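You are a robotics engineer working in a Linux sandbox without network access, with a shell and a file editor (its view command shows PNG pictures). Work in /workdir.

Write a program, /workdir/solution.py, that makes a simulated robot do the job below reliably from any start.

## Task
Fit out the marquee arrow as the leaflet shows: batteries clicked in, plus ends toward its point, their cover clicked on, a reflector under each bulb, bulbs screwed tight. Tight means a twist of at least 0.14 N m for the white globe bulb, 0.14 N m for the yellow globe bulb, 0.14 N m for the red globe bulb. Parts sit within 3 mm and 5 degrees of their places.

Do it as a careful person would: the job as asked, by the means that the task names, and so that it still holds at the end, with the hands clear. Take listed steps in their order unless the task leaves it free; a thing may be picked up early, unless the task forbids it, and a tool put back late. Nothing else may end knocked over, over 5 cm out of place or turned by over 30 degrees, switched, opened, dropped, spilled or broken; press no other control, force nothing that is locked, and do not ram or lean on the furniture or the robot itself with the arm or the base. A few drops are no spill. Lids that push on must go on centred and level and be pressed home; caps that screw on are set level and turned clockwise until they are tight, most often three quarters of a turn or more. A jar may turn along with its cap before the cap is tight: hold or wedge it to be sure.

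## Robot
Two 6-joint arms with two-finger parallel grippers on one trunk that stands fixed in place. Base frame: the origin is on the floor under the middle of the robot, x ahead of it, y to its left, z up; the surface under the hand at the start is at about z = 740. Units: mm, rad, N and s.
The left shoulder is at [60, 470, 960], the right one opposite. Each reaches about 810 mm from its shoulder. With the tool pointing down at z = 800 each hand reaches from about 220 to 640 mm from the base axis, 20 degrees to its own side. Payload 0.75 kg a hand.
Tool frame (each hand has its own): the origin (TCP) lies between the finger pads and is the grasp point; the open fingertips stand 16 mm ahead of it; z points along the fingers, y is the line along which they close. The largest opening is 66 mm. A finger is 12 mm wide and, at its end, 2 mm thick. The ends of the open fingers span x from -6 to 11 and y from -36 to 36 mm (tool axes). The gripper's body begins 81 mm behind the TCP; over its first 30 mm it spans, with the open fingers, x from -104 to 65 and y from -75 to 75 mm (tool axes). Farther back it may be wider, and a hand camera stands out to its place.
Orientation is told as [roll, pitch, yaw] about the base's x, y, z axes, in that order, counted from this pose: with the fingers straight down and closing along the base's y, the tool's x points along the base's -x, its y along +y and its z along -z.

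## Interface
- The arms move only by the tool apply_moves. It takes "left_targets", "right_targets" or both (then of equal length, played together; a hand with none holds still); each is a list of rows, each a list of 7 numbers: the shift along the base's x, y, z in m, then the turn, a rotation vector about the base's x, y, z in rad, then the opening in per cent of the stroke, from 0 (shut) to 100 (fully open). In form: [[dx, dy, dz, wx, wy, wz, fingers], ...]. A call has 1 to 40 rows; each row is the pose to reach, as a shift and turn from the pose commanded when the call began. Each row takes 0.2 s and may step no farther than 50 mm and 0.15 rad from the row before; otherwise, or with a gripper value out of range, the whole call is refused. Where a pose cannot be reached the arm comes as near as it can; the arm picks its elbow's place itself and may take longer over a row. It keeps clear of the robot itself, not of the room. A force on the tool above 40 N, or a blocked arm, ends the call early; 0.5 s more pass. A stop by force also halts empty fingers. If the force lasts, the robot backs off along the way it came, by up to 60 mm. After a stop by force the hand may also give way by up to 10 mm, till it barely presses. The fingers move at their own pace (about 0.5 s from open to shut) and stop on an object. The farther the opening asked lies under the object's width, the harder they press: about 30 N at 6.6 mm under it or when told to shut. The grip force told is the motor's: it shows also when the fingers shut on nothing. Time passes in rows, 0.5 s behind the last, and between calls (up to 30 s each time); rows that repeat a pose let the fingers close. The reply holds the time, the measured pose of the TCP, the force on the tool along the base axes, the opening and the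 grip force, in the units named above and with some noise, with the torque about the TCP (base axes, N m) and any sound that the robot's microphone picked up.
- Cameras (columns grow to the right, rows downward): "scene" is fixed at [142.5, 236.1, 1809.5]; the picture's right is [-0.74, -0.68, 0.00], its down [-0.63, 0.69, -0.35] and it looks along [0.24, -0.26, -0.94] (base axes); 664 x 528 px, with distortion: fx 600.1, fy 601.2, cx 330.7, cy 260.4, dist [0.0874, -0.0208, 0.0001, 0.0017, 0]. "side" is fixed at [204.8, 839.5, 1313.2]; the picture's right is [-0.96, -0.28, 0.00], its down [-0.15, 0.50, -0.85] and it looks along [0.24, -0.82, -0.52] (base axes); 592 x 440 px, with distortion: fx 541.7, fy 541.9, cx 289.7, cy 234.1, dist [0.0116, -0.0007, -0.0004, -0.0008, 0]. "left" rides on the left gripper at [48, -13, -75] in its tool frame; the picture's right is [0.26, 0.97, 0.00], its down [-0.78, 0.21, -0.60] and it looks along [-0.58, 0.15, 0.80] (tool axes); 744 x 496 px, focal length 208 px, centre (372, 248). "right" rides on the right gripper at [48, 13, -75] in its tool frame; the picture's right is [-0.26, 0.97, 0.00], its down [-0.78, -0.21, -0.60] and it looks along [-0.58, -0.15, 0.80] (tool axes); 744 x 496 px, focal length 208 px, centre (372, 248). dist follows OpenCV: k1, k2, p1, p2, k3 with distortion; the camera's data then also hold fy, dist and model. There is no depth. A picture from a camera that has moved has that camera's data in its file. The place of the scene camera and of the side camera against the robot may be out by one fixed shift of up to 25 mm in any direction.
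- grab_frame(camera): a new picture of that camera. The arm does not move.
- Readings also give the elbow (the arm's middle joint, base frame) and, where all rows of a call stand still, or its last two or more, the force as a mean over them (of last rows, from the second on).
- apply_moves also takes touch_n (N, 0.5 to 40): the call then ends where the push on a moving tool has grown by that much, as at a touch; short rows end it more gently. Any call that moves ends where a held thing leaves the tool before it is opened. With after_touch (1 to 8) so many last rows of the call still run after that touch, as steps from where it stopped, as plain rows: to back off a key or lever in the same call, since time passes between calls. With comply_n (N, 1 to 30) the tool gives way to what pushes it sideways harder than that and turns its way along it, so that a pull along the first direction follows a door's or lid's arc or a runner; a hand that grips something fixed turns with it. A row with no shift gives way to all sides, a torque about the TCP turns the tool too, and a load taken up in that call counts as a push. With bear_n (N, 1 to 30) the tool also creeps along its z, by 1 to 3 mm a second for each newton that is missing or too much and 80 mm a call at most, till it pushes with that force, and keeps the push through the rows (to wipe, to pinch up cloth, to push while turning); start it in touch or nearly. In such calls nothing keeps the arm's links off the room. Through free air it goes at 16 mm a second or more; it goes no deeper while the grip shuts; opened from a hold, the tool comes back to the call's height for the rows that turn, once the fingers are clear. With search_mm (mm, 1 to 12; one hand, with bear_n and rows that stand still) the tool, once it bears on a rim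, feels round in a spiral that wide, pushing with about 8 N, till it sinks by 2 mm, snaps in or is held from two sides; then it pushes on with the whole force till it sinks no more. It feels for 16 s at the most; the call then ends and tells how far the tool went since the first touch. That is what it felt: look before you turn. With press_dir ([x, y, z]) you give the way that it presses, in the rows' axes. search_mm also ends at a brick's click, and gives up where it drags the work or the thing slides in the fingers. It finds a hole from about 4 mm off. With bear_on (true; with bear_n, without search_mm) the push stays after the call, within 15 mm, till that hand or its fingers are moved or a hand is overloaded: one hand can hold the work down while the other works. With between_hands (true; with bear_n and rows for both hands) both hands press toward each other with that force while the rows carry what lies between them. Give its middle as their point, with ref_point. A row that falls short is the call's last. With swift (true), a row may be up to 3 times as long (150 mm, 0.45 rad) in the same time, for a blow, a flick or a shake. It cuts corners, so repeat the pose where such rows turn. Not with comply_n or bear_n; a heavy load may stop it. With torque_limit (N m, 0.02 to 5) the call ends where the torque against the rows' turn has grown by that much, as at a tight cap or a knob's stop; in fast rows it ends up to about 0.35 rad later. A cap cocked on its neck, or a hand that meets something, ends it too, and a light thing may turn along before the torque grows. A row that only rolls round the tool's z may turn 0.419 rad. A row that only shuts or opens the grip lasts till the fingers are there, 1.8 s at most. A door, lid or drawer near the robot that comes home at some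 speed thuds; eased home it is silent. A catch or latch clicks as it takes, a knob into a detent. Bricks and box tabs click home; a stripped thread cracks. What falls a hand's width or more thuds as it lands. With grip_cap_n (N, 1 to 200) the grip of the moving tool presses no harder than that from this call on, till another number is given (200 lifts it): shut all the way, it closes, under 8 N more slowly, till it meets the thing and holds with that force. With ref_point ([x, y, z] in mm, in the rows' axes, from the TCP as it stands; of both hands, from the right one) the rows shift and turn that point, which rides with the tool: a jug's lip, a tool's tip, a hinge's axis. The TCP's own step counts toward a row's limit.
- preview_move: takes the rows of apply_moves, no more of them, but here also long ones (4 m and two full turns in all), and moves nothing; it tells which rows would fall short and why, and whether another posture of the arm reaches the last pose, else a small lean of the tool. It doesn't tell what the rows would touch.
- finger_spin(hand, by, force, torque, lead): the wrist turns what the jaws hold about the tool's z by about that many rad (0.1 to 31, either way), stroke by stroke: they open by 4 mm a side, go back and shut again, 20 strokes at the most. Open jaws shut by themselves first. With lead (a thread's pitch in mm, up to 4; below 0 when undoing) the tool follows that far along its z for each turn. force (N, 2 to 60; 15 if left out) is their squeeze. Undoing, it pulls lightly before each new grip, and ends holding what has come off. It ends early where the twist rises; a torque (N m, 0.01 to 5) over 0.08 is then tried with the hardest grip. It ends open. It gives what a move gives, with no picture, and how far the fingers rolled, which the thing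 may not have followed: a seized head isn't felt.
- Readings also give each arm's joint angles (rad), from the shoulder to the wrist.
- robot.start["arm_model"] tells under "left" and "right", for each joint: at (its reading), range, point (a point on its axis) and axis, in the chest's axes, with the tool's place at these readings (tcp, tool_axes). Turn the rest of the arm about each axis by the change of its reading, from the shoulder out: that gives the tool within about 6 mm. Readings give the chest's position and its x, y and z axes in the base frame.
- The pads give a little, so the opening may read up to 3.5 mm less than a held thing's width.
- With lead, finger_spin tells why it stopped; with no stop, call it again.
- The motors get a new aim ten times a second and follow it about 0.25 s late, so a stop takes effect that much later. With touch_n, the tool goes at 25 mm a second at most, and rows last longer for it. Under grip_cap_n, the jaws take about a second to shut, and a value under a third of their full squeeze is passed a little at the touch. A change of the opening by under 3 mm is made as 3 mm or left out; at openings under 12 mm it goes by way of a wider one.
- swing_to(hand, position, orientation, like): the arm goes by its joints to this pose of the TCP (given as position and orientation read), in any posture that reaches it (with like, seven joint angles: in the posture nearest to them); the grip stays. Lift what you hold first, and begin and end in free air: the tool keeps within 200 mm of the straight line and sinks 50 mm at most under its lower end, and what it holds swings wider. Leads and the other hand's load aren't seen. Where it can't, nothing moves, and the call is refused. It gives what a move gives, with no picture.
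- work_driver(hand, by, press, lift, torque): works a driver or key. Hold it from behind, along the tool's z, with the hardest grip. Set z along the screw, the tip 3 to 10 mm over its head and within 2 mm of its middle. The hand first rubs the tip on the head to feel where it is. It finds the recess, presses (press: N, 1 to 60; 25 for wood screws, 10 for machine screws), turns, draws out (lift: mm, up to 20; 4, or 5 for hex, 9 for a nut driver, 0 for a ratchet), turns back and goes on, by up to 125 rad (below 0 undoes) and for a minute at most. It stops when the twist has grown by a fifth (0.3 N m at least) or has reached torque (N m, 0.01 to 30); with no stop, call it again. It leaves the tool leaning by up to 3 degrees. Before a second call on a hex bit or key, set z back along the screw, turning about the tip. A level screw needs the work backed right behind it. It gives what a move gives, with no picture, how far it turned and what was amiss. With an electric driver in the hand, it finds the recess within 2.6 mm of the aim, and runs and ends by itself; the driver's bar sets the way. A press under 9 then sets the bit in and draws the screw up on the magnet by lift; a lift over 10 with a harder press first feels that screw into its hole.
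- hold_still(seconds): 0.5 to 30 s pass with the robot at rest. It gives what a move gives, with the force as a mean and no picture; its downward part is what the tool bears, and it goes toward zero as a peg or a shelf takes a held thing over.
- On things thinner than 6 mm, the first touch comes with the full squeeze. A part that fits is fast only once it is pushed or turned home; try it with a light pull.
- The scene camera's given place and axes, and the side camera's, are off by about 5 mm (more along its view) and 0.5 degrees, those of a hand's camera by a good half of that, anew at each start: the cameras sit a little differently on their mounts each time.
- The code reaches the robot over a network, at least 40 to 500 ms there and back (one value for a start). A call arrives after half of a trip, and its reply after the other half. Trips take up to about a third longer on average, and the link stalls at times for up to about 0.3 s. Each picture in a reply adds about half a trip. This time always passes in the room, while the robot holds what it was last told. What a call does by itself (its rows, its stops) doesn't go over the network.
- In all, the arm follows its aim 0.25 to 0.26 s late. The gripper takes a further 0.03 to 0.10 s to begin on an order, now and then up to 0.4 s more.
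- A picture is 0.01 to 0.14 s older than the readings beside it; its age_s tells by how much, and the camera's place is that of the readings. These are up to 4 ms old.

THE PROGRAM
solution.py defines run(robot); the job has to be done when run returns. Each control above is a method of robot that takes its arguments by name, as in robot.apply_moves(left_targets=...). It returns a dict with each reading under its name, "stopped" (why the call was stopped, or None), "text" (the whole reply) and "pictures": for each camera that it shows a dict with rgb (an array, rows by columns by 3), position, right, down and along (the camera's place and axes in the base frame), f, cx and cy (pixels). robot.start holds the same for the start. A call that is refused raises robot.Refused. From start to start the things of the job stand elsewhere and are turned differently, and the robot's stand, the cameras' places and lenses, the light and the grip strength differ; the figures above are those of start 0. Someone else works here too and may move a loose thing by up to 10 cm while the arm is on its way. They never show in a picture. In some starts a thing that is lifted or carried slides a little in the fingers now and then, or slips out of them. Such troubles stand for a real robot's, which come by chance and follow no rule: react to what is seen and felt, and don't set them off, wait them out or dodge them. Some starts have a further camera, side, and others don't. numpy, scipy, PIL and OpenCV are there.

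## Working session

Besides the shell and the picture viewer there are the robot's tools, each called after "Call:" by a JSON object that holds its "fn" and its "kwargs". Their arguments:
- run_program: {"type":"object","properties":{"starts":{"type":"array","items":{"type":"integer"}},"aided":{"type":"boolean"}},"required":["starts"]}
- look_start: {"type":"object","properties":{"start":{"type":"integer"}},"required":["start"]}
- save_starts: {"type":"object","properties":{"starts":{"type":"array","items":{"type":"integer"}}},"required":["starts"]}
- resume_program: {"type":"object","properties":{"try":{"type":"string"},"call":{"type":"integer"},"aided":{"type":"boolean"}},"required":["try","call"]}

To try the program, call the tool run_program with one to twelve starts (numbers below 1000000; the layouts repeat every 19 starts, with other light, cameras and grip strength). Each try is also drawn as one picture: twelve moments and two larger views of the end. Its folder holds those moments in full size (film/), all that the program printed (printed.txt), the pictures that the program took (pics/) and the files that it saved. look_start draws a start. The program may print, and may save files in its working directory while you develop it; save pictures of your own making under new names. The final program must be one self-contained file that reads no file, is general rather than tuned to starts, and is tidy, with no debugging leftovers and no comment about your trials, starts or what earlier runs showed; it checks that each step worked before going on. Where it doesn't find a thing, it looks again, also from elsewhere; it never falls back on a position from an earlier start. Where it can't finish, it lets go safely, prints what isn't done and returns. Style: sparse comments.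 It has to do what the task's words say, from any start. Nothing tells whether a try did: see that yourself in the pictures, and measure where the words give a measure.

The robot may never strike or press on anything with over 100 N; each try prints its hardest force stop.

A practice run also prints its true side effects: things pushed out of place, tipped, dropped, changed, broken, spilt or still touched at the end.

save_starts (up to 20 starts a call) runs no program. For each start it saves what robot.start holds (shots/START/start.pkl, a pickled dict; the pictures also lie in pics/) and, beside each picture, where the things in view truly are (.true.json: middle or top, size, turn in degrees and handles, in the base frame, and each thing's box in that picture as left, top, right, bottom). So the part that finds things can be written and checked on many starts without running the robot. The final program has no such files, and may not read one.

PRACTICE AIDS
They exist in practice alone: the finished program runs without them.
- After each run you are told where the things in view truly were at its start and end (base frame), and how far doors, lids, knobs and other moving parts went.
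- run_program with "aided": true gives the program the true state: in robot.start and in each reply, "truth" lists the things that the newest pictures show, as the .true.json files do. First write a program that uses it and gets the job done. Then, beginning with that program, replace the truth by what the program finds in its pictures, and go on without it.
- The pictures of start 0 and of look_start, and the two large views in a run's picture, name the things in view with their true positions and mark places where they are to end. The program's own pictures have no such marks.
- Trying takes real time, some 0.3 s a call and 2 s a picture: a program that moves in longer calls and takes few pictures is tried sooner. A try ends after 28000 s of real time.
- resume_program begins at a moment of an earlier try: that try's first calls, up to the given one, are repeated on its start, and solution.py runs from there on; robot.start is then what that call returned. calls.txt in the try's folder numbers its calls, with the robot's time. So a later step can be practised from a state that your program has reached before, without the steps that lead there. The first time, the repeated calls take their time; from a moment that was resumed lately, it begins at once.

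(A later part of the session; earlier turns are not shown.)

```bash
cd /workdir && cat src/g_hand.py
```

```text
# ---------------------------------------------------------------- handling

# point: the part's point that lies on the pads, at pad. rest: the height of its origin on the ground.
# Heights over its seat: at rim a part that misses is caught; it is lowered toward aim; below through it has entered.
Kind = namedtuple('Kind', 'model point pad width squeeze rest rim aim through turns')
KINDS = {'battery': Kind(battery_model, vec(0, 0, 0), vec(3, 0, 12), 14, 200, 7, 14, 7, 14.5, [0]),
         'cover': Kind(cover_model, vec(0, 0, 15), vec(3, 0, 12), 10, 200, 0, 7, 4, 6.2, [0, math.pi]),
         'reflector': Kind(reflector_model, vec(0, 0, 16), vec(2.5, 0, 8), 48, 12, 0, 18.5, 13, 15.5, ROUND)}
KINDS.update(dict.fromkeys(BULBS, Kind(bulb_model, vec(0, 0, 0), vec(0, 0, 5), 40, 15, 18.5, 11.8, 7.9, 10.4, -ROUND)))
LYING_TILT, MOST_SLANT, TURN_STEP, LIFT, FIRM_SQUEEZE = math.radians(69), 0.68, 0.14, 28, 20
# Holds for a part in a tight spot: a point on its axis, its width there, and the angle from the axis to the closing line.
PINCHES = {'battery': [(0, 50, 0)] + [(z, 14, math.pi / 2) for z in (0, 15, -15)], 'reflector': [(14, 48, math.pi / 2)],
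           'cover': [], **dict.fromkeys(BULBS, [(0, 40, math.pi / 2), (-30, 12, math.pi / 2)])}
NO_FORCE, CHANCE = np.zeros(3), np.random.default_rng(0)
ORIENTATIONS = [pointing([0, 0, 0], yaw, lean).R @ rot([roll, 0, 0]) for yaw in np.radians(np.arange(0, 360, 15))
                for lean in (0, 0.15, -0.15, 0.3, -0.3, 0.45, -0.45, 0.58, -0.58, 0.68, -0.68, 0.8, -0.8, 0.92, -0.92) for roll in (0, 0.3, -0.3)]
TILTS = [rot(tilt * rot_z(way)[:, 0]) for tilt, count in ((0.16, 6), (0.38, 12), (0.6, 18)) for way in ROUND[::36 // count]]
WALL_GRIPS = [Pose(point - WALL / 2 * out + 9 * UP, R).shifted(R @ vec(-3, 0, -16) + 5 * abs(lean) * UP)
              for a, b, along, out in walls() for way in (1, -1) for lean in (0, 0.3, -0.3, 0.5, -0.5)
              for R in [pointing(a, heading(way * along), lean).R]
              for point in np.linspace(a + 20 * along, b - 20 * along, int(norm(b - a) / 14))]


def slant(tool):
    return angle(tool.R[:, 2], -UP)


def central(grip):
    """Whether a wall grip is near enough to the arrow's middle to take most of its weight."""
    return norm((grip.p - WEIGHT_CENTRE)[:2]) < 75


def placements(held, seat):
    """Tool poses for a held part in a seat, for each turn of it that fits."""
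    return [seat * Pose([0, 0, 0], rot_z(turn)) * held.pose.inv for turn in KINDS[held.kind].turns]


def best(options, complaint):
    """The thing of least cost among (cost, thing) pairs."""
    if not options:
        raise Trouble(complaint)
    return min(options, key=lambda option: option[0])[1]


class Hand(Arm):
    """An arm that handles the parts on a bench. What it holds has its pose in the tool frame."""

    bench, held_width, variety = None, 0, 0.0

    def park(self):
        goal = pointing([270, 560 * self.side, 1000], 0.2 * self.side)
        if norm(self.tool.p - goal.p) > 40:
            self.travel(goal)

    def travel(self, goal, opening=None):
        """Goes up, across and down to a pose, no higher than it has to."""
        start, level = self.tool, TABLE

        def raised(pose):
            return pose.shifted(UP * max(0, level - pose.p[2]))

        if self.bench:
            points = gripper_points(round(max(self.width, opening or 0)))
            if self.held:
                points = np.vstack([points, self.held.surface])
            poses = [start] + [self.chain.pose(q) for q in self.line(self.q, goal, 12.0)]
            room = headroom(widened(self.bench.heights(), 10), poses, points)
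            level = max(pose.p[2] - gap for pose, gap in zip(poses, room)) + 8
        goals = [raised(start)] * int(level > start.p[2] + 2) + [raised(goal)] + [goal] * int(level > goal.p[2])
        self.move(*goals, opening=opening)

    def rate(self, poses, heights, opening):
        """For each pose a cost that grows as room gets scarce; infinite if it is blocked or out of reach."""
        costs = np.array([0.0 if self.reaches(pose, 3) else np.inf for pose in poses])
        usable = np.flatnonzero(costs == 0)
        if len(usable):
            for margin, cost in ((2, np.inf), (5, 0.5), (9, 0.15)):
                room = headroom(widened(heights, margin), [poses[k] for k in usable], gripper_points(round(opening)))
                costs[usable[room < 0]] += cost
        for k in usable:
            costs[k] += 0.02 * abs(self.chain.joints(poses[k])[5]) + 0.01 * max(0, self.chain.span(poses[k]) - 570)
        return costs + self.variety * CHANCE.random(len(poses))

    def see_arrow(self, view):
        """Corrects the arrow's pose from a picture."""
        view = view.past(self.held) if self.held else view
        bench, model, spread = self.bench, arrow_model(self.bench.filled), [6, 6, 1, 0.003, 0.003, 0.04]
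        fit = Fit([view], model, bench.arrow, spread, (10, 6, 4, 3, 2))
        if fit.score < 0.66:
            P('arrow weak', fit.score, fit.count)  #D
            turned = [bench.arrow.turned(rot_z(turn), self.tool.p) for turn in np.linspace(-0.5, 0.5, 41)]
            guesses = reddest(view, [pose.shifted(shift) for pose in turned for shift in disc(18, 3)])
            fits = [Fit([view], model, guess, spread, (12, 8, 5, 3, 2)) for guess in guesses]
            fit = max([fit] + fits, key=lambda fit: fit.count)
        P('arrow', fit.pose.minus(bench.arrow) * [1, 1, 1, 1e3, 1e3, 1e3], fit.score, fit.count)  #D
        if fit.score < 0.5 or fit.count < 30:
            raise Trouble('the arrow is not where it was')
        bench.arrow = flat(*state_of(fit.pose), ARROW_FOOT)
        return fit.pose

    def holds(self):
        return -6.5 < self.width - self.held_width < 2

    def see_held(self, view, needed=True):
        """Corrects the held part's pose in the hand."""
        held, kind = self.held, KINDS[self.held.kind]
        if not self.holds():
            raise Trouble(f'the {held.kind} is not between the fingers')
        point = held.pose(kind.point)
        turns = (0,) if held.kind in BULBS else SWINGS
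        guesses = [held.pose.turned(rot_y(turn), point).shifted([0, -point[1], 0]) for turn in turns]
        views, spread = [view.within(self.tool)], [2, 0.5, 2, 0.04, 0.08, 0.04]
        fit = Fit(views, held.model, guesses[0], spread, (5, 3, 2, 2))
        fit = clearer(fit, locate(views, held.model, guesses, disc(8)[:, [0, 2, 1]], spread))
        if held.kind in BULBS:
            fit = along_base(views, fit, spread)
        P('held', fit.pose.p, fit.pose.R[:, 2], 'moved', fit.pose.minus(held.pose) * [1, 1, 1, 1e3, 1e3, 1e3], fit.score, fit.count)  #D
        if fit.score >= 0.4:
            held.pose = Pose(fit.pose.p, framed(fit.pose.R[:, 2], UP)) if held.kind == 'battery' else fit.pose
        elif needed:
            raise Trouble(f'the {held.kind} is not seen in the hand')

    # Taking a part

    def lookout(self, part):
        """Tool pose for a look at a loose part. One that seems to lie in other things lies on them."""
        for _ in range(3):
            with contextlib.suppress(Missing):
                return self.grasp_aside(part)[0].shifted(40 * UP)
            part.pose = part.raised(8)
        return self.grasp_aside(part)[0].shifted(40 * UP)

    def inspect(self, part):
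        """Finds a loose part's exact pose from above it."""
        self.travel(self.lookout(part), STROKE)
        kind, views = KINDS[part.kind], [self.look()]
        level = [part.raised(rise).nudged(vec(0, 0, 0, 0, 0, turn)) for rise in (0, 5, -5, 11, 17, 23)
                 for turn in ((0,) if part.kind == 'reflector' else (0, 0.09, -0.09, 0.18, -0.18))]
        tilted = [guess.turned(tilt, guess(kind.point)) for guess in map(part.raised, (0, 7, 14, 21)) for tilt in TILTS]

        def find(model):
            fit = locate(views, model, level, disc(12), [4, 4, 3, 0.03, 0.03, 0.08])
            return clearer(fit, locate(views, model, tilted, disc(12), [4, 4, 4, 0.1, 0.1, 0.2])) if fit.score < 0.88 else fit

        fit, part.upturned = find(kind.model), False
        if part.kind == 'reflector' and fit.score < 0.88:
            other = find(upturned_reflector_model)
            P('upturned?', other.score, other.count, 'upright', fit.score, fit.count)  #D
            if other.score > max(0.8, fit.score + 0.08):
                fit, part.upturned = other, True
        P('inspect', part.kind, fit.pose.p, fit.pose.R[:, 2], 'from', fit.pose.p - part.pose.p, fit.score, fit.count, tb(part.kind, part.pose.p))  #D
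        if fit.score < 0.58 or fit.count < 15:
            raise Missing(part)
        part.pose = fit.pose
        if part.kind == 'battery':
            part.pose = Pose(fit.pose.p, framed(fit.pose.R[:, 2], -UP))

    def inspect_bulb(self, part):
        """Finds a bulb's globe and, from several sides unless it stands in the rack, its axis."""
        bench, views, centre, axis = self.bench, [], part.pose.p, np.zeros(3)
        guesses = [Pose(part.raised(z - centre[2]).p) for z in TABLE + np.arange(18, 64, 6)]
        for _ in range(4):
            poses = [Pose(centre + 62 * UP - 5 * R[:, 2], R) for R in ORIENTATIONS]
            eyes = np.array([pose(self.mount.p) for pose in poses])
            costs = self.rate(poses, bench.heights(), STROKE) + [slant(pose) ** 2 for pose in poses]
            costs += 3 * np.maximum(0, unit(eyes - centre) @ axis - 0.2)
            if views:
                costs -= np.min([np.linalg.norm(eyes - view.pose.p, axis=1) for view in views], 0) / 70
            self.travel(best([option for option in zip(costs, poses) if option[0] < 9], 'a bulb is out of reach'), STROKE)
            view = self.look()
            fit = locate([view], globe_model, guesses, disc(6 if views else 12), [4, 4, 4, 0.01, 0.01, 0.01])
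            P('globe', fit.pose.p, 'from', fit.pose.p - centre, fit.score, fit.count, tb(part.kind, centre))  #D
            if fit.score < 0.55 or fit.count < 12:
                raise Missing(part)
            centre = centre if views else fit.pose.p
            view.pose = view.pose.shifted(centre - fit.pose.p)
            views.append(view)
            part.pose, ground = Pose(centre), bench.ground_at(centre)
            guesses = [Pose(centre + z * UP) for z in (0, 3, -3)]
            if bench.racked(centre):
                return
            scores = axis_scores(views, centre)
            axis, score = AXES[np.argmax(scores)], scores.max()
            P('axis', axis, math.degrees(angle(axis, UP)), score)  #D
            if views[1:] and (score > 5 * len(views) + 2 or (score > 9 and len(views) == 4)):
                guess = Pose(centre, turn_onto(UP, axis))
                part.pose = Fit(views, bulb_model, guess, [1, 1, 1, 0.08, 0.08, 0.08], (3, 2, 2)).pose
                return
            axis = axis * (score > 6)
        if centre[2] - ground < 28:
            raise Trouble('the base of a bulb is not seen')

    def grasps(self, part, depth=1.0):
        """Costs and tool poses for gripping a loose part, with the fingertips reaching that share of their usual depth."""
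        kind, axes = KINDS[part.kind], part.pose.R
        if part.kind in BULBS:
            turns = [R for R in ORIENTATIONS if abs(R[:, 1] @ axes[:, 2]) < 0.72]
        else:
            level = axes @ LYING.R.T if part.kind == 'battery' else axes
            turns = [level @ pointing(UP, yaw, lean).R for lean in (0, 0.15, -0.15, 0.3, -0.3, 0.45, -0.45)
                     for yaw in (ROUND[::2] if part.kind == 'reflector' else (0, math.pi))]
        pad = vec(*kind.pad[:2], FINGERTIP - depth * (FINGERTIP - kind.pad[2]))
        poses = [Pose(part.pose(kind.point) - R @ pad, R) for R in turns]
        costs = self.rate(poses, self.bench.heights(part), kind.width + 12)
        costs += [4 * max(0, abs(R[:, 1] @ axes[:, 2]) - 0.35) for R in turns]
        return [(cost + slant(pose) ** 2, pose) for cost, pose in zip(costs, poses) if cost < np.inf]

    def pinch(self, part):
        """The least cramped of all holds on a part: tool pose, width and opening."""
        maps, options = [widened(self.bench.heights(part), margin) for margin in (0, 2, 4)], []
        for z, width, across in PINCHES[part.kind]:
            poses = [Pose(part.pose([0, 0, z]) - R @ vec(3, 0, 12), R) for R in ORIENTATIONS
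                     if abs(math.acos(min(1, abs(R[:, 1] @ part.pose.R[:, 2]))) - across) < 0.14]
            for pose in filter(self.reaches, poses):
                room = np.ravel([headroom(heights, [pose], gripper_points(width + 8)) for heights in maps])
                options += [(slant(pose) ** 2 + np.clip(-room / 4, 0, 1).sum(), (pose, width, width + 8))] * bool(room[0] > -4)
        if not options:
            raise Missing(part, 'cannot be gripped')
        return best(options, None)

    def grasp_aside(self, part):
        """The best hold for laying a part down elsewhere; a bulb that has its base up is to come down on its side."""
        width = KINDS[part.kind].width
        options = [(cost + 3 * (1 - depth), tool) for depth in (1, 0.7, 0.4) for cost, tool in self.grasps(part, depth)]
        if part.kind in BULBS:
            options = [(cost + 4 * max(0, angle(-part.pose.R[:, 2], tool.R[:, 2]) - 1.7), tool) for cost, tool in options]
        return (best(options, None), width, width + 14) if options else self.pinch(part)

    def placings(self, held, seat, heights):
        """Costs and tool poses for a held part in a seat."""
        kind, poses = KINDS[held.kind], placements(held, seat)
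        clear = UP * (kind.rim + 6) * (held.kind == 'battery')
        return self.rate([pose.shifted(clear) for pose in poses], heights, kind.width + 8), poses

    def grasp_for(self, part, seat):
        """The best grasp from which a part can go straight into its seat, or None."""
        heights, options = self.bench.heights(part), []
        for cost, tool in self.grasps(part):
            held = Part(part.kind, tool.inv * part.pose)
            if part.kind in BULBS:
                base = -held.pose.R[:, 2]
                if angle(base, UP) > MOST_SLANT or abs(base[1]) > 0.4 or (base[0] < 0.1 and angle(part.pose.R[:, 2], UP) > 0.1):
                    continue
                cost += 1.5 * angle(base, UP) ** 2 + 0.5 * abs(base[1])
            options.append((cost, tool, held))
        found, holds = [], set()
        for cost, tool, held in sorted(options, key=lambda option: option[0]):
            if found and cost > min(total for total, _ in found):
                break
            hold = tuple((held.pose.R[:, 2] * 12).round())
            if hold in holds:
                continue
            holds.add(hold)
            if part.kind in BULBS:
                extra = 0 if len(self.stroke(held, seat, heights)) > 5 else np.inf
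            else:
                extra = self.placings(held, seat, heights)[0].min()
            found += [(cost + extra, tool)] * bool(extra < np.inf)
        return best(found, None) if found else None
< truncated lines 262-482 >
...nge(4, most + 1, 4):
            if not self.clicked:
                self.bear(self.chain.joints(Pose([*tool.p[:2], self.tool.p[2]], tool.R)), -force * UP)
                P('press', force, self.tool.p - tool.p, self.force, self.clicked)  #D
        self.relax()
        return self.clicked

    def click_on(self, k):
        for _, tool in self.entries(k):
            if self.press(tool, 32):
                return self.let_go(6)

    def lay_in(self, k):
        """Lays the held battery level in its slot; a pinch is too weak to press it home for certain."""
        for seat, tool in self.entries(k):
            for _ in range(4):
                if self.press(tool, 8):
                    return self.let_go(5)
                self.see_held(self.look())
                rise = (self.tool.R @ self.held.pose.R)[2, 2]
                P('lying', rise, self.over(seat), self.bench.arrow.R.T @ (self.tool(self.held.pose.p) - seat.p))  #D
                if abs(rise) < 0.07 and self.over(seat) < 8.8:
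                    self.bench.begun = 'battery', k
                    return self.let_go(5)
                # An end that is caught on the slot's wall tips up; the nub at the plus end is caught lower down.
                tool = tool.shifted(seat.R[:, 2] * (1.2 if rise < -0.035 else -1.2))
                eased = Pose([*tool.p[:2], self.tool.p[2] + 2.5], tool.R)
                for _ in range(2):
                    self.move(eased, pace=6.0, force=NO_FORCE)
                self.move(eased.shifted(-4 * UP), pace=4.0, force=NO_FORCE)

    def hover(self, name, k, opening):
        """Goes to just over the part in a seat, turning the hand as little as it can."""
        above = Part(name, (self.bench.arrow * self.bench.seat(name, k)).shifted(24 * UP))
        options = [(cost + norm(pose.minus(self.tool)[3:]), pose) for cost, pose in self.grasps(above)]
        tool = best(options, f'the seat of the {name} is out of reach')
        self.travel(tool, opening)
        return tool

    def push_home(self, name, k):
        """Presses a battery that lies in its slot down with the fingertips until it clicks."""
        bench, kind = self.bench, KINDS[name]
        tool = self.hover(name, k, kind.width + 10)
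        seat = self.see_arrow(self.look()) * bench.seat(name, k)
        self.grip(4)
        tool = tool.shifted(seat.p + kind.rest * UP - tool([kind.pad[0], 0, FINGERTIP]))
        self.settle(tool.shifted(9 * UP), 1.0)
        self.move(tool.shifted(4 * UP), pace=4.0, force=NO_FORCE)
        if not self.press(tool, 32) and (self.tool.p - tool.p)[2] > 1.2:
            bench.begun = None
            raise Trouble('the battery does not click in')

    def set_in(self, k):
        seat, _ = next(self.entries(k))
        for push in (0, 2, 4):
            if self.over(seat) > 2.5:
                self.move(self.tool.shifted((0.5 - self.over(seat)) * UP), pace=6.0, force=-push * UP)
                P('set', self.tool(self.held.pose.p) - seat.p, self.force)  #D
        if self.over(seat) > 4:
            raise Trouble('the reflector sticks on its socket')
        self.bench.begun = 'reflector', k
        self.let_go()

    def check_seat(self, name, k):
        """Makes sure, by one of some pictures, that a reflector or a bulb sits in its place."""
        bench, model = self.bench, globe_model if name in BULBS else seated_reflector_model
        if norm(self.tool.p - bench.arrow(bench.seat(name, k).p)) > 60:
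            self.hover(name, k, STROKE)
        for rise, turn in ((30, 0), (10, 0.6), (10, 0.6)):
            self.move(Pose(self.tool.p + rise * UP, self.tool.R @ rot_z(-turn * np.sign(self.q[5]))))
            view = self.look()
            seat = self.see_arrow(view) * bench.seat(name, k)
            fit = Fit([view], model, seat, [2, 2, 3, 0.06, 0.06, 0.06], (5, 3, 2, 2))
            P('seated', name, k, fit.pose.minus(seat) * [1, 1, 1, 1e3, 1e3, 1e3], fit.score, fit.count, tb(name, seat.p))  #D
            if fit.score > 0.42 and norm(fit.pose.p - seat.p) < 2.8 and angle(fit.pose.R[:, 2], UP) < 0.08:
                return
        bench.begun = bench.begun if name in BULBS else None
        raise Trouble(f'the {name} is not in its seat')

    # Screwing a bulb in

    def stroke(self, held, seat, heights):
        """The longest run of tool poses that turns a held bulb clockwise in its socket."""
        costs, poses = self.placings(held, seat, heights)
        runs = [[]]
        for cost, pose in zip(np.tile(costs, 2), poses * 2):
            if cost == np.inf:
                runs.append([])
            else:
                runs[-1].append(pose)
        return max(runs, key=len)[:len(poses) - 3]

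    def helix(self, way, lead):
        """Joint rows that turn the held bulb about the upright as far as there is room, rising by lead each turn."""
        start, heights = self.tool, widened(self.bench.heights(), 2)
        axis, rows = start(self.held.pose.p), [self.q]
        while len(rows) < 45:
            turned = TURN_STEP * len(rows)
            pose = start.turned(rot_z(way * turned), axis).shifted(UP * lead * turned / (2 * math.pi))
            q = self.chain.joints(pose)
            blocked = headroom(heights, [pose], gripper_points(KINDS[self.held.kind].width + 8))[0] < 0
            if blocked or not self.reaches(pose, -5) or np.abs(q - rows[-1]).max() > 0.5:
                break
            rows.append(q)
        return rows[1:]

    def turn(self, push):
        """One clockwise stroke from where the tool is; tells whether a rising twist ended it."""
        rows = self.helix(-1, -PITCH)
        if not rows:
            raise Trouble('there is no room to turn the bulb')
        before = self.q[5], self.tool(self.held.pose.p)  #D
        stopped = self.follow(rows, force=-push * UP, torque_limit=0.15)
        P('turn', len(rows) * TURN_STEP, self.q[5] - before[0], self.tool(self.held.pose.p) - before[1], self.force, self.torque, self.width)  #D
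        if stopped and 'torque' not in stopped:
            raise Trouble(stopped)
        return bool(stopped)

    def regrip(self, name, k):
        """Takes a bulb that stands in its socket from above, at a stroke's start; tells how high it stands."""
        bench, kind = self.bench, KINDS[name]
        run = self.stroke(Part(name, Pose(kind.pad, DOWNWARD)), bench.arrow * bench.seat(name, k), bench.heights())
        tool = best([(0, pose) for pose in run[:1]], 'the socket is out of reach').shifted(6 * UP)
        if slant(self.tool) > 0.04 or norm(self.tool.p - tool.p) > 9:
            self.move(self.tool.shifted(40 * UP))
            self.travel(tool.shifted(40 * UP), kind.width + 14)
            self.move(tool)
        else:
            self.follow([np.r_[self.q[:5], self.chain.joints(tool)[5]]])
        view = self.look()
        seat = self.see_arrow(view) * bench.seat(name, k)
        fit = locate([view], globe_model, [seat.shifted(z * UP) for z in range(0, 13, 2)], disc(2), [2, 2, 2, 0.01, 0.01, 0.01])
        P('regrip', fit.pose.p - seat.p, fit.score, fit.count, tb(name, seat.p))  #D
        if fit.score < 0.55:
            bench.begun = None
            raise Trouble('the bulb is not in its socket')
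        centre = vec(*seat.p[:2], fit.pose.p[2])
        self.settle(tool.shifted(centre - tool(kind.pad)), 0.8, 3)
        self.grip(0, kind.squeeze)
        self.held, self.held_width = Part(name, self.tool.inv * Pose(centre)), kind.width
        return centre[2] - seat.p[2]

    def off_thread(self, view, k):
        """Where the held bulb is from the start of its thread, be the arrow flat on the table or hanging from the bulb."""
        bench, view, bulb = self.bench, view.past(self.held), self.tool(self.held.pose.p)
        start = bench.seat(self.held.kind, k).p + THREAD * UP
        shift = bulb - bench.arrow(start - 1.5 * UP)
        hanging = [bench.arrow.shifted(shift).turned(rot(np.cross(UP, out) * max(shift[2], 0) / lever + turn * UP), bulb)
                   for way in ROUND[::3] for out in [rot_z(way)[:, 0]] for turn in (0, 0.025, -0.025, 0.05, -0.05)
                   for lever in [((bench.arrow(lifted(OUTLINE, 0)) - bulb) @ out).max()]]
        fits = [Fit([view], arrow_model(bench.filled), guess, [5, 5, 3, 0.02, 0.02, 0.04], (8, 5, 3, 2))
                for guess in [bench.arrow] + reddest(view, hanging)]
        return max(fits, key=lambda fit: fit.count).pose.inv(bulb) - start

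    def comes_out(self, seat, k):
        """Whether a light pull, and then a longer one, lifts the held bulb out of its socket."""
        start = self.tool
        for rise in (5, 16):
            self.move(self.tool.shifted((THREAD + rise - self.over(seat)) * UP), pace=6.0, force=NO_FORCE)
            view = self.look()
            self.see_held(view, needed=False)
            off = self.off_thread(view, k)
            P('pulled', rise, off, self.tool(self.held.pose.p) - seat.p, self.force)  #D
            if off[2] < rise / 3 and norm(off[:2]) < 4:
                self.move(start, pace=6.0, force=NO_FORCE)
                return False
        return True

    def start_thread(self, k):
        """Sets the held bulb in its socket and turns it; it is let go only once its thread has caught."""
        (seat, _), loose = next(self.entries(k)), False
        try:
            self.turn(3.5)
            loose = self.comes_out(seat, k)
        finally:
            if not loose:
                self.bench.begun = self.held.kind, k
                self.let_go(16)
        if loose:
            raise Awkward('the thread does not catch')

    def screw_home(self, name, k):
        """Turns a bulb that stands in its socket, stroke by stroke, until it is down and tight."""
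        idle, enough = [0.1], 0.27
        for _ in range(12):
            height, start = self.regrip(name, k), self.q[5]
            try:
                resists = self.turn(3.0 if height > THREAD - 1 else 0.5) or self.torque[2] > 0.22
                height -= (self.q[5] - start) * PITCH / (2 * math.pi)
                if not resists:
                    idle.append(self.torque[2])
                elif height < 2:
                    if self.tighten(np.median(idle), enough):
                        return
                    enough = max(enough - 0.03, 0.19)
            finally:
                self.let_go(16)
        raise Trouble('the bulb does not get tight')

    def tighten(self, idle, enough):
        """Holds the arrow down and twists on; tells whether the twist, less the wrist's own friction, got to be enough."""
        self.grip(0, FIRM_SQUEEZE)
        self.bear(self.q, -6 * UP)
        twists = [0.0] * 3
        while len(twists) < 27 and self.aim[5] < self.chain.limits[5, 1] - 0.03:
            self.send([self.aim + vec(0, 0, 0, 0, 0, 0.012)] * 2)
            twists.append(self.torque[2] - idle)
            if np.mean(twists[-4:]) > enough or twists[-1] > enough + 0.09:
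                P('tighten', np.array(twists[3:]), idle, self.q[5])  #D
                return True
        P('tighten not', np.array(twists[3:]), idle, self.q[5])  #D
        return False

    # Sliding the arrow

    def pull(self, arrows):
        """The best grip on a wall for sliding the arrow through these poses: merit, grip and the poses it serves."""
        bench, points = self.bench, gripper_points(14)
        loads = [drag_load(before, after) for before, after in zip(arrows, arrows[1:])]
        grips = [grip for grip in WALL_GRIPS if self.reaches(arrows[0] * grip, 6)]
        if not grips:
            return 0, None, []
        costs = self.rate([arrows[0] * grip for grip in grips], bench.heights(walls=False), 14)
        around, options = widened(bench.heights(arrow=False), 4), [(0, None, [])]
        # Feet that are off the table catch on its edge unless their end of the arrow is raised.
        hanging = lifted(OUTLINE, 0)[bench.overhang(state_of(arrows[0])) > SAFE_OVERHANG + 15] - WEIGHT_CENTRE
        for cost, grip in zip(costs, grips):
            tools, levers = [arrows[0] * grip], []
            for arrow, (force, moment) in zip(arrows[1:] if cost < np.inf else [], loads):
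                lever = 0 if central(grip) else abs(moment - np.cross(grip.p, force)[2])
                tool = arrow * grip
                if (np.maximum(np.array(levers + [lever]) - 60, 0).sum() > 120 or not self.reaches(tool, 6)
                        or abs(self.chain.joints(tool)[5] - self.chain.joints(tools[-1])[5]) > 1):
                    break
                tools.append(tool)
                levers.append(lever)
            if levers:
                count = int(np.argmin(np.r_[headroom(around, tools[1:], points) > 0, False]))
                merit = count / (1 + np.mean(levers) / 200 + 0.3 * cost + 0.3 * slant(grip))
                catches = len(hanging) and not (central(grip) and hanging.mean(0) @ (grip.p - WEIGHT_CENTRE) > 0)
                options.append((merit / (1 + 9 * catches), grip, arrows[1:count + 1]))
        return max(options, key=lambda option: option[0])

    def raise_by(self, rise):
        """Lifts a load by about so many mm; tells the force that it takes."""
        start = self.tool
        for weight in (6, 8, 9.5, 11):
            self.move(start.shifted(rise * UP), pace=6.0, force=weight * UP)
            P('raise', weight, (self.tool.p - start.p)[2], self.force)  #D
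            if (self.tool.p - start.p)[2] > rise / 3:
                break
        return weight

    def slide(self, grip, arrows):
        """Pinches a wall and slides the arrow through the poses; near its middle, the wall is raised a little."""
        bench = self.bench
        self.travel((bench.arrow * grip).shifted(30 * UP), 30)
        self.see_arrow(self.look())
        tool = bench.arrow * grip
        self.move(tool.shifted(15 * UP), opening=14)
        self.move(tool, pace=12.0)
        self.settle(tool, 1.5)
        self.grip(0)
        P('pinch', self.width, self.tool.minus(tool)[:3], tb('arrow'))  #D
        if not 0.3 < self.width < 6:
            self.grip(14)
            raise Trouble('the fingers missed the wall')
        grip = bench.arrow.inv * self.tool
        try:
            rise, weight, drag = (7, self.raise_by(7), 1.2) if central(grip) else (0, -1.5, 3.5)
            rows = [self.chain.joints(arrow * grip.shifted(rise * UP), 3.0) for arrow in arrows]
            ways = [after.R @ drag_load(before, after)[0] for before, after in zip([bench.arrow] + arrows, arrows)]
            stopped = self.follow(rows, force=drag * np.array(ways) + weight * UP)
            P('slid', weight, self.tool.minus(arrows[-1] * grip), self.force, self.torque, self.width)  #D
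            bench.arrow = flat(*state_of(self.tool * grip.inv), ARROW_FOOT)
            if stopped:
                raise Trouble(stopped)
            if rise:
                self.move(bench.arrow * grip, pace=4.0, force=NO_FORCE)
        finally:
            self.let_go(12)
        self.move(self.tool.shifted(45 * UP))
```

```bash
cd /workdir && sed -n 260,485p src/g_hand.py
```

```text
            found += [(cost + extra, tool)] * bool(extra < np.inf)
        return best(found, None) if found else None

    def take(self, part, k):
        """Picks a part up; tells whether it is held so that it can go into seat k."""
        kind, seat = KINDS[part.kind], self.bench.arrow * self.bench.seat(part.kind, k)
        self.clicked = False
        if part.kind in BULBS:
            self.inspect_bulb(part)
        else:
            self.inspect(part)
        if any(part.near(self.bench.arrow * self.bench.seat(name, n), 8) for name, n in self.bench.fitted
               if name == part.kind or {name, part.kind} <= set(BULBS)):
            raise Missing(part, 'that was seen is fitted already')
        aligned = part.kind in BULBS or (not part.upturned and angle(part.pose.R[:, 2], seat.R[:, 2]) < 0.1)
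        if part.kind != 'cover' and part.near(seat, 6) and aligned:
            self.bench.begun = part.kind, k
            raise Trouble(f'the {part.kind} is in its seat already')
        direct = None if part.upturned else self.grasp_for(part, seat)
        tool, self.held_width, opening = (direct, kind.width, kind.width + 14) if direct else self.grasp_aside(part)
        P('grasp', tool.p, 'slant', slant(tool), 'axis in hand', tool.R.T @ part.pose.R[:, 2], bool(direct), self.held_width, opening)  #D
        self.travel(tool.shifted(40 * UP), opening)
        self.settle(tool.shifted(18 * UP), 2.5, 3)
        self.move(tool.shifted(8 * UP), pace=12.0)
        fit = Fit([self.look()], part.model, part.pose, [3, 3, 2, 0.02, 0.02, 0.02], (6, 4, 3, 2))
        P('near', fit.pose.p - part.pose.p, fit.score, fit.count)  #D
        if fit.score < 0.45:
            raise Missing(part)
        tool, part.pose = tool.shifted(fit.pose.p - part.pose.p), fit.pose
        self.move(tool, pace=12.0)
        self.settle(tool, 1.3, 6)
        P('settled', self.tool.minus(tool)[:3])  #D
        self.grip(0, kind.squeeze)
        P('gripped', self.width, self.reply[self.name + '_grasp_force'], self.tool.minus(tool)[:3])  #D
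        self.bench.loose.remove(part)
        if not self.holds():
            self.grip(opening)
            raise Trouble(f'the fingers missed the {part.kind}')
        self.held = Part(part.kind, self.tool.inv * part.pose, upturned=part.upturned)
        if part.kind in BULBS and angle(part.pose.R[:, 2], UP) < 0.5 and not self.bench.racked(part.pose.p):
            self.work_loose()
        else:
            self.move(self.tool.shifted(LIFT * UP))
        self.see_held(self.look())
        return direct is not None

    def work_loose(self):
        """Twists a bulb to and fro as it rises: outside the rack it stands upright only if its base is wedged."""
        def tray_seen():
            return Fit([self.look()], tray_model(TRAYS['right']), self.bench.trays['right'], [3, 3, 0.5, 1e-3, 1e-3, 0.02]).score

        start, before, turned = self.tool, tray_seen(), 0
        for way in (1, -1) * 8:
            rows = self.helix(way, 3.0) if turned < 20 else []
            turned += TURN_STEP * len(rows)
            stopped = rows and self.follow(rows, force=1.5 * UP)
            P('loosen', turned, self.tool.p, self.torque[2]) if rows else None  #D
            if stopped:
                raise Trouble(stopped)
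        self.move(start.shifted(LIFT * UP))
        P('tray', before, tray_seen())  #D
        if before > 0.5 and tray_seen() < 0.4 * before:
            self.move(start, pace=12.0, force=NO_FORCE)
            self.let_go(14)
            raise Trouble('the tray comes up with the bulb')

    # Putting it in or down

    def let_go(self, wider=8):
        opening, self.held = min(self.width + wider, STROKE), None
        self.relax()
        for _ in range(3):
            self.grip(opening)
            if self.width > opening - 2:
                return
        raise Trouble('the fingers do not open')

    def back_off(self):
        """Rises a little; what does not come along is let go."""
        try:
            self.move(self.tool.shifted(30 * UP))
        except Trouble:
            self.let_go(20)
            self.move(self.tool.shifted(30 * UP))
        if self.width < 4:
            self.held = None

    def layings(self):
        """Tool poses that lay the held part on free ground, the handiest first; and how it then lies."""
        bench, held, opening = self.bench, self.held, self.held_width + 12
        heights = bench.heights()
        free = (widened(heights, 44) + widened(-heights, 44) < 1) & (bench.inside > 40) & (heights < TRAY_FLOOR + 0.5)
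        room = np.minimum(distances(heights >= TRAY_RIM + 1), 70)
        tolls = np.linalg.norm(GRID - self.tool.p[:2], axis=-1) - 60 * (heights - TABLE) - 12 * room + np.where(free, 0, np.inf)
        resting = LYING_TILT if held.kind in BULBS else math.pi / 2 * (held.kind == 'battery')
        surface, fingers = held.surface, gripper_points(opening)
        turns = []
        for R in ORIENTATIONS:
            low = (surface @ R[2]).min()
            fall = max(0, low + 1.5 - (fingers @ R[2] - MARGIN * np.linalg.norm(fingers, axis=1)).min())
            turns.append((2 * abs(angle(R @ held.pose.R[:, 2], UP) - resting) + fall / 10, R, low - fall))
        least = min(turn[0] for turn in turns)
        turns = [turn for turn in turns if turn[0] < least + 0.4]
        while tolls.min() < np.inf:
            spot = GRID[np.unravel_index(np.argmin(tolls), tolls.shape)]
            tolls[np.linalg.norm(GRID - spot, axis=-1) < 50] = np.inf
            poses = [Pose([*(spot - R[:2] @ held.pose.p), bench.ground_at(spot) - low], R) for _, R, low in turns]
            costs = self.rate(poses, heights, opening) + [turn[0] + slant(pose) ** 2 for turn, pose in zip(turns, poses)]
            ways = set()
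            for k in np.argsort(costs)[:np.isfinite(costs).sum()]:
                pose = poses[k] * held.pose
                way = heading(pose.R[:, 2]) * (resting > 0)
                if round(way / 0.5) not in ways:
                    ways.add(round(way / 0.5))
                    pose = Pose(pose.p, rot_z(way) @ rot_y(resting)) if held.kind in BULBS else pose
                    yield poses[k], Part(held.kind, pose, pose.p + 1000 * UP)

    def turn_over(self):
        """Rights the held reflector: it is set down flat, then on its edge, and each time taken anew, leaning back."""
        def hold(centre, yaw, lean, pad=vec(3, 0, 10)):
            R = pointing(centre, yaw, lean).R
            return Pose(centre - R @ pad, R)

        heights, back, quarter, kind = self.bench.heights(), -0.62, math.pi / 2, KINDS['reflector']
        spots = [part.pose.p for _, part in itertools.islice(self.layings(), 8)]
        options = [(self.rate([hold(spot + z * UP, yaw, lean) for z, lean in ((10, back), (24, back), (24, back + quarter))],
                              heights, kind.width + 10).sum(), (spot, yaw)) for spot in spots for yaw in ROUND[::2]]
        spot, yaw = best([option for option in options if option[0] < np.inf], 'there is no room to turn the reflector over')
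        for turn, height in ((0, 8), (quarter, 24)):
            top = self.held.pose.R[:, 2]
            tool = hold(spot + height * UP, yaw, math.atan2(-top[0], -top[2]) + turn, self.held.pose(8 * UP))
            self.travel(tool.shifted(20 * UP))
            self.settle(tool.shifted(6 * UP), 1.5)
            self.move(tool, pace=6.0, force=NO_FORCE)
            lying = self.tool * self.held.pose
            P('stood', turn, lying(8 * UP), lying.R[:, 2], self.force)  #D
            self.let_go(10)
            self.settle(hold(vec(*lying(8 * UP)[:2], spot[2] + max(height, 10)), yaw, back), 1.0)
            self.grip(0, kind.squeeze)
            P('regripped', self.width, self.tool.p)  #D
            if not self.holds():
                raise Trouble('the fingers missed the reflector')
            self.held = Part('reflector', self.tool.inv * lying, upturned=True)
            self.move(self.tool.shifted(LIFT * UP))
        self.held = Part('reflector', self.held.pose * Pose(16 * UP, rot_y(math.pi)))

    def put_down(self, seat=None):
        """Lays the held part down, if it can so that it can be taken for its seat even should it roll a little."""
        options = []
        for tool, part in itertools.islice(self.layings(), 40 if seat else 1):
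            base, good = part.pose([0, 0, -BULB_LENGTH]), 0
            for roll in (0, 0.2, -0.2) if seat else ():
                if not self.grasp_for(Part(part.kind, part.pose.turned(rot_z(roll), base)), seat):
                    break
                good += 1
            options.append((-good, (tool, part)))
            if good == 3:
                break
        tool, part = best(options, f'there is no room to put the {self.held.kind} down')
        P('put down', tool.p, slant(tool), (tool.R @ self.held.pose.R)[:, 2], len(options), min(cost for cost, _ in options))  #D
        self.travel(tool.shifted(20 * UP))
        self.move(tool, pace=12.0, force=NO_FORCE)
        self.let_go(14)
        self.move(self.tool.shifted(40 * UP))
        self.bench.loose.append(part)

    def placing(self, seat):
        """The tool's best pose for putting the held part in a seat."""
        heights = self.bench.heights()
        if self.held.kind in BULBS:
            options = [(0, pose) for pose in self.stroke(self.held, seat, heights)[:1]]
        else:
            options = [option for option in zip(*self.placings(self.held, seat, heights)) if option[0] < np.inf]
        if not options:
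            raise Awkward(f'the {self.held.kind} cannot be put in as it is held')
        return best(options, None)

    def approach(self, k, tool=None):
        """Brings the held part just over seat k; the seat's pose and the tool's pose for it, as pictures have them."""
        kind, local = KINDS[self.held.kind], self.bench.seat(self.held.kind, k)
        for _ in range(8):
            near, hold = tool is not None, self.held.pose.R[:, 2]
            if near:
                self.move(tool.shifted((kind.rim + 3) * UP), pace=15.0)
            else:
                tool = self.placing(self.bench.arrow * local)
                self.travel(tool.shifted((kind.rim + 14) * UP))
            view = self.look()
            self.see_held(view)
            seat = Pose(self.see_arrow(view)(local.p), self.bench.arrow.R @ local.R)
            tool = min(placements(self.held, seat), key=lambda pose: norm(pose.minus(tool)[3:]))
            if angle(hold, self.held.pose.R[:, 2]) > 0.12 or not self.reaches(tool, -5):
                self.move(self.tool.shifted(12 * UP))
                tool = None
            elif near:
                return seat, tool
        raise Awkward(f'the {self.held.kind} keeps sliding in the fingers')

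    def entries(self, k):
        """Lowers the held part at seat k, again and again round the aim; yields whenever it gets past the rim."""
        kind, tool = KINDS[self.held.kind], None
        for n in range(6 if self.held.kind in BULBS else 21):
            beside = rot_z(2.4 * n)[:, 0] * 0.55 * math.sqrt(max(0, n - 2))
            if n % 3 == 0 or not tool:
                seat, tool = self.approach(k, tool)
            else:
                self.move(tool.shifted(beside + (kind.rim + 2) * UP), pace=12.0)
            self.settle(tool.shifted(beside + (kind.rim + 2) * UP), 0.6, 3)
            self.move(tool.shifted(beside + kind.aim * UP), pace=4.0, force=NO_FORCE)
            P('peck', n, self.bench.arrow.R.T @ (self.tool(self.held.pose.p) - seat.p), self.force)  #D
            if self.over(seat) < kind.through:
                yield seat, tool.shifted(beside)
                self.move(self.tool.shifted((kind.rim + 10) * UP))
                tool = None
        raise Awkward(f'the {self.held.kind} does not go in')

    def over(self, seat):
        """The held part's height over its seat."""
        return (self.tool(self.held.pose.p) - seat.p)[2]

    def press(self, tool, most):
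        """Presses down at a pose's place, harder and harder; tells whether the part has clicked home."""
        for force in range(4, most + 1, 4):
            if not self.clicked:
                self.bear(self.chain.joints(Pose([*tool.p[:2], self.tool.p[2]], tool.R)), -force * UP)
                P('press', force, self.tool.p - tool.p, self.force, self.clicked)  #D
```

```bash
cd /workdir && cat src/h_job.py
```

```text
# ----------------------------------------------------------------- the job

STEPS = ([('battery', k) for k in range(3)] + [('cover', 0)] + [('reflector', k) for k in range(5)]
         + [(BULBS[k], k) for k in range(4, -1, -1)])
# Views of the arrow for calibration: place on the arrow, height, yaw, lean and roll.
CALIBRATION_VIEWS = [(0, 0, 900, 0, 0.3, 0), (60, -30, 865, 0.9, 0.1, 0.15), (-70, 20, 855, -0.9, 0.15, -0.15),
                     (0, 40, 845, 0.3, 0.55, 0.2), (40, 0, 845, -0.5, 0.4, -0.3), (-30, -30, 835, 0, 0, 0)]
GREY_RING = np.vstack([segment(a + 22 * out, b + 22 * out, out, 12, None)[0] for a, b, _, out in walls()])


class Job:
    def __init__(self, robot):
        self.robot, self.bench, self.scene_pose = robot, None, None
        self.steps, self.refuted, self.put_downs = STEPS, [], 0
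        self.hands = [Hand(robot, name) for name in ('left', 'right')]

    @property
    def remaining(self):
        return [step for step in self.steps if not self.bench or step not in self.bench.fitted]

    def scene(self):
        view = View(self.robot.grab_frame(camera='scene')['pictures']['scene'])
        view.pose = self.scene_pose or view.pose
        return view

    def park(self, but=None):
        for hand in self.hands:
            if hand is not but:
                hand.park()

    # Getting to know the table

    def sight(self, finder, complaint):
        """What a finder sees on the table, and in which view: the scene camera's or, failing that, a hand's."""
        self.park()
        for hand in (None, None, *self.hands):
            if hand:
                hand.travel(pointing([290, 50 * hand.side, 1075], 0))
            view = hand.look() if hand else self.scene()
            self.park()
            found = finder(view)
            if found:
                return found, view
        raise Trouble(complaint)

    def calibrate(self, hand, calibration):
        shoulder, good = hand.chain.base.p, 0
        for k, (u, v, z, yaw, lean, roll) in enumerate(CALIBRATION_VIEWS):
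            point = lifted(calibration.arrow(calibration.x)([u, v, 0])[:2], z)
            out = unit((point - shoulder) * [1, 1, 0])
            tool = Pose(point, rot(out * roll) @ pointing(point, heading(out) + yaw, lean).R)
            while hand.chain.span(tool) > hand.SPAN - 5:
                tool = tool.shifted(-10 * out)
            hand.move(tool)
            view = hand.look()
            if k < 3:
                calibration.add_fingers(view)
            good += calibration.add_arrow(view)
        hand.move(hand.tool.shifted(80 * UP - 30 * out))
        hand.park()
        P('calibrated', hand.name, good, len(calibration.fingers))  #D
        if good < 4:
            raise Trouble(f'the {hand.name} hand cannot be calibrated')

    def set_up(self):
        """Calibrates the hands and the scene camera on the arrow, which has to stay put meanwhile."""
        def arrow_in(view):
            return find_arrow(view, spread=(8, 8, 15, *[0.05 if view.arm else 0.01] * 2, 0.05))

        before, first = self.sight(arrow_in, 'the arrow is not found')
        calibration = Calibration(self.hands, before.pose)
        for hand in self.hands:
            self.calibrate(hand, calibration)
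        after, view = self.sight(arrow_in, 'the arrow is not found')
        if not first.arm and not view.arm and np.abs(view.project(after.pose(RIM)) - view.project(before.pose(RIM))).max() > 1.5:
            raise Trouble('the arrow has moved during the calibration')
        arrow = calibration.arrow(calibration.x)
        if not view.arm:
            self.scene_pose = arrow * after.pose.inv * view.pose
        trays, _ = self.sight(lambda view: Survey(view, arrow(GREY_RING)).trays(), 'the trays are not found')
        survey = Survey(self.scene(), arrow(GREY_RING))
        self.bench = Bench(arrow, trays, survey.clutter())
        for hand in self.hands:
            hand.bench = self.bench
        P('arrow', state_of(arrow), tb('arrow'))  #D
        self.list_parts(survey)

    def survey(self, view):
        bench = self.bench
        return Survey(view, lifted(GRID[(widened(bench.heights(), 10) == TABLE) & (bench.inside > -40)], TABLE))

    def sighted(self, survey, name):
        """Parts of a kind in a picture, set on the ground that lies under them."""
        bench, eye = self.bench, survey.view.pose.p
        for score, pose in survey.things(name, (bench.inside > -170) & (bench.ground <= RACK_TOP)):
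            def on_ray(z):
                return pose.p + (pose.p - eye) * (z - pose.p[2]) / (pose.p - eye)[2]

            ground = bench.ground_at(pose.p)
            if name in BULBS:
                racked = bench.ground_at(on_ray(IN_RACK)) == RACK_TOP
                pose = Pose(on_ray(IN_RACK if racked else min(ground, RACK_TOP) + KINDS[name].rest))
            else:
                ground = ground if ground != TRAY_RIM else TRAY_FLOOR
                pose = Pose([*on_ray(ground + 9)[:2], ground + KINDS[name].rest], pose.R @ (LYING.R if name == 'battery' else np.eye(3)))
            model = globe_model if name in BULBS else KINDS[name].model
            fit = locate([survey.view], model, [pose], disc(10, 2), [3, 3, 0.5, 0.01, 0.01, 0.08])
            misses = sum(part.kind == name and part.near(pose, 20) for part in self.refuted)
            yield Part(name, fit.pose if fit.score > 0.6 else pose, eye, 0.5 * score + 0.5 * fit.score - 0.15 * misses)

    def list_parts(self, survey, keep=False):
        """Notes the likeliest places of the parts that are still to be fitted."""
        bench = self.bench
        busy = bool(bench.begun) or any(hand.held for hand in self.hands)
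        wanted = [name for name, _ in self.remaining[busy:]]
        seats = list(bench.filled) + [('cover', 0)] * ('battery' in wanted)
        seated = [Part(name, bench.arrow * bench.seat(name, k)) for name, k in seats]
        found = bench.loose * keep + [part for name in set(wanted) for part in self.sighted(survey, name)]
        bench.loose = []
        for part in sorted(found, key=lambda part: -part.score):
            alike = [other for other in seated if other.kind == part.kind or (other.kind, part.kind) == ('reflector', 'white bulb')]
            if (not any(part.in_line(other.pose, 14) for other in alike) and not any(part.near(other.pose, 28) for other in bench.loose)
                    and sum(other.kind == part.kind for other in bench.loose) < wanted.count(part.kind)):
                bench.loose.append(part)
                P('listed', part.kind, part.pose.p.round(), part.score, tb(part.kind, part.pose.p))  #D

    def look_again(self):
        """Finds the arrow, the trays and the loose parts anew."""
        fit, view = self.sight(lambda view: find_arrow(view, self.bench.filled, (8, 8, 0.3, 0.001, 0.001, 0.05)), 'the arrow is not found')
        P('scene arrow', state_of(fit.pose), fit.score, bool(view.arm), 'had', state_of(self.bench.arrow), tb('arrow'))  #D
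        self.bench.arrow = flat(*state_of(fit.pose), ARROW_FOOT)
        survey = self.survey(self.scene() if view.arm else view)
        trays = survey.trays()
        if trays and all(norm(tray.p - self.bench.trays[name].p) < 150 for name, tray in trays.items()):
            P('trays', *[tray.minus(self.bench.trays[name])[[0, 1, 5]] for name, tray in trays.items()])  #D
            self.bench.set_trays(trays)
        self.list_parts(survey)

    def search(self, name):
        """A loose part of a kind; if none is known, it is looked for from the scene camera and the hands."""
        bench = self.bench
        strips = [(hand, y * hand.side) for hand in self.hands[::-1 if name in BULBS else 1] for y in (330, 110, 550)]
        for look in [None, 'scene'] + strips:
            if look == 'scene':
                self.look_again()
            elif look:
                hand, y = look
                self.park(but=hand)
                hand.travel(pointing([430, y, 1030], -hand.side * math.pi / 2), None if hand.held else STROKE)
                self.list_parts(self.survey(hand.look()), keep=True)
            parts = [part for part in bench.loose if part.kind == name]
            likely = [(self.distance(self.hand_for(part), part) - 2000 * min(part.score, 0.75)
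                       - 200 * (bench.ground_at(part.pose.p) == TABLE), part)
                      for part in parts if part.score > (0.48 if name == 'reflector' else 0.65)]
            if likely:
                return best(likely, None)
        return best([(-part.score, part) for part in parts], f'no {name} is found')

    # The work

    @staticmethod
    def distance(hand, part):
        return norm((part.pose.p - hand.chain.base.p)[:2])

    def hand_for(self, part):
        usual = self.hands[part.kind not in ('battery', 'reflector')]
        return min(self.hands, key=lambda hand: (max(self.distance(hand, part), 700), hand is not usual))

    def need(self, name, k, hand=None):
        """Which hand has to reach which point of the arrow, and from how far; with a reflector it may lean."""
        hand = hand or self.hands[name not in ('battery', 'reflector')]
        return hand, self.bench.seat(name, k).p, 574 + max(70 - 25 * self.put_downs, 0) * (name == 'reflector')

    def next_slide(self, needs):
        """The hand, its grip and the arrow's poses for a good part of a way to where the arrow is needed."""
        bench, routes, options = self.bench, Routes(self.bench), []
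        goals = [bench.serves(routes.states, *need) for need in needs] + [bench.at_home(routes.states, 20, 0.17)]
        for arrows in itertools.islice(routes.toward(goals), 10):
            hand, (_, grip, served) = max(((hand, hand.pull(arrows)) for hand in self.hands), key=lambda option: option[1][0])
            P('pull', hand.name, grip and (grip.p, slant(grip)), len(served), len(arrows) - 1)  #D
            options += [(-len(served), (hand, grip, served))] * bool(served)
            if len(served) > 3 or 0 < len(served) == len(arrows) - 1:
                return hand, grip, served
        return best(options, 'the arrow cannot be slid into reach')

    def arranged(self, needs):
        """Whether the first need is met or, with none, whether the arrow is back in its place."""
        state = state_of(self.bench.arrow)
        return self.bench.serves(state, *needs[0][:2], needs[0][2] + 10) if needs else self.bench.at_home(state, 35, 0.35)

    def arrange(self, needs):
        """Slides the arrow to where it is needed, with a fresh look at the table before and after each slide."""
        for _ in range(12):
            self.look_again()
            if self.arranged(needs):
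                return
            hand, grip, arrows = self.next_slide(needs)
            hand.slide(grip, arrows)
        raise Trouble('the arrow does not get where it is needed')

    def needs(self, hand=None):
        return [self.need(*self.remaining[0], hand)] + [self.need(*step) for step in self.remaining[1:]]

    def fetch(self, name, k):
        """The hand that holds a part for a seat, the right way round."""
        for _ in range(6):
            part = self.search(name)
            hand = self.hand_for(part)
            if not self.arranged(self.needs(hand)):
                self.arrange(self.needs(hand))
                continue
            self.park(but=hand)
            if hand.take(part, k):
                return hand
            self.put_down(hand)
        raise Trouble(f'the {name} cannot be taken the right way round')

    def put_down(self, hand):
        self.put_downs += 1
        if hand.held.upturned:
            hand.turn_over()
        hand.put_down(self.bench.arrow * self.bench.seat(*self.remaining[0]))

    def fit(self):
        bench, (name, k) = self.bench, self.remaining[0]
        if bench.begun:
            hand = self.need(name, k)[0]
            if not self.arranged(self.needs()):
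                self.arrange(self.needs())
            self.park(but=hand)
        else:
            hand = next((hand for hand in self.hands if hand.held), None) or self.fetch(name, k)
            {'battery': hand.lay_in, 'cover': hand.click_on, 'reflector': hand.set_in}.get(name, hand.start_thread)(k)
        if bench.begun and name == 'battery':
            if not hand.clicked:
                hand.push_home(name, k)
        elif bench.begun:
            if name in BULBS:
                hand.screw_home(name, k)
            hand.check_seat(name, k)
        bench.fitted.add((name, k))
        bench.begun, self.refuted, self.put_downs = None, [], 0
        for hand in self.hands:
            hand.clicked = False

    def recover(self, lay_down):
        """Gets the hands clear after a step went wrong, and looks at the table again."""
        for hand in self.hands:
            if hand.held or hand.tool.p[2] < 900:
                hand.back_off()
            if hand.held and (lay_down or hand.held.upturned or not hand.holds()):
                self.put_down(hand)
        if self.bench:
            self.look_again()

    def insist(self, action, *arguments):
        """Tries an action again and again; later attempts vary the hands' poses."""
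        last = None
        for attempt in range(9):
            for hand in self.hands:
                hand.variety = 0.12 * max(0, attempt - 2)
            try:
                if last:
                    self.recover(lay_down=isinstance(last, Awkward) or attempt % 2 == 0)
                return action(*arguments)
            except Trouble as trouble:
                print('Trying again:', trouble)
                P('TROUBLE', trouble)  #D
                checkpoint(self, 'trouble')  #D
                last = trouble
                if isinstance(trouble, Missing):
                    self.refuted.append(trouble.part)
                    if trouble.part.kind in BULBS and attempt > 1:
                        self.steps = sorted(self.steps, key=lambda step: step[0] == trouble.part.kind)
        raise last

    def work(self):
        if not self.bench:
            self.insist(self.set_up)
        while self.remaining:
            checkpoint(self, self.remaining[0])  #D
            self.insist(self.fit)
        checkpoint(self, 'home')  #D
        self.insist(self.arrange, [])

    def leave(self):
        for hand in self.hands:
            try:
                if hand.held:
                    hand.put_down()
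                hand.park()
            except Trouble as trouble:
                print(f'The {hand.name} hand could not be cleared: {trouble}')


def run(robot):
    job = Job(robot)
    try:
        job.work()
    except (Trouble, np.linalg.LinAlgError) as trouble:
        undone = ', '.join(f'{name} in seat {k + 1}' for name, k in job.remaining)
        print(f'Not finished, as {trouble}. Not done:', undone or 'sliding the arrow back to its place')
    finally:
        job.leave()
```

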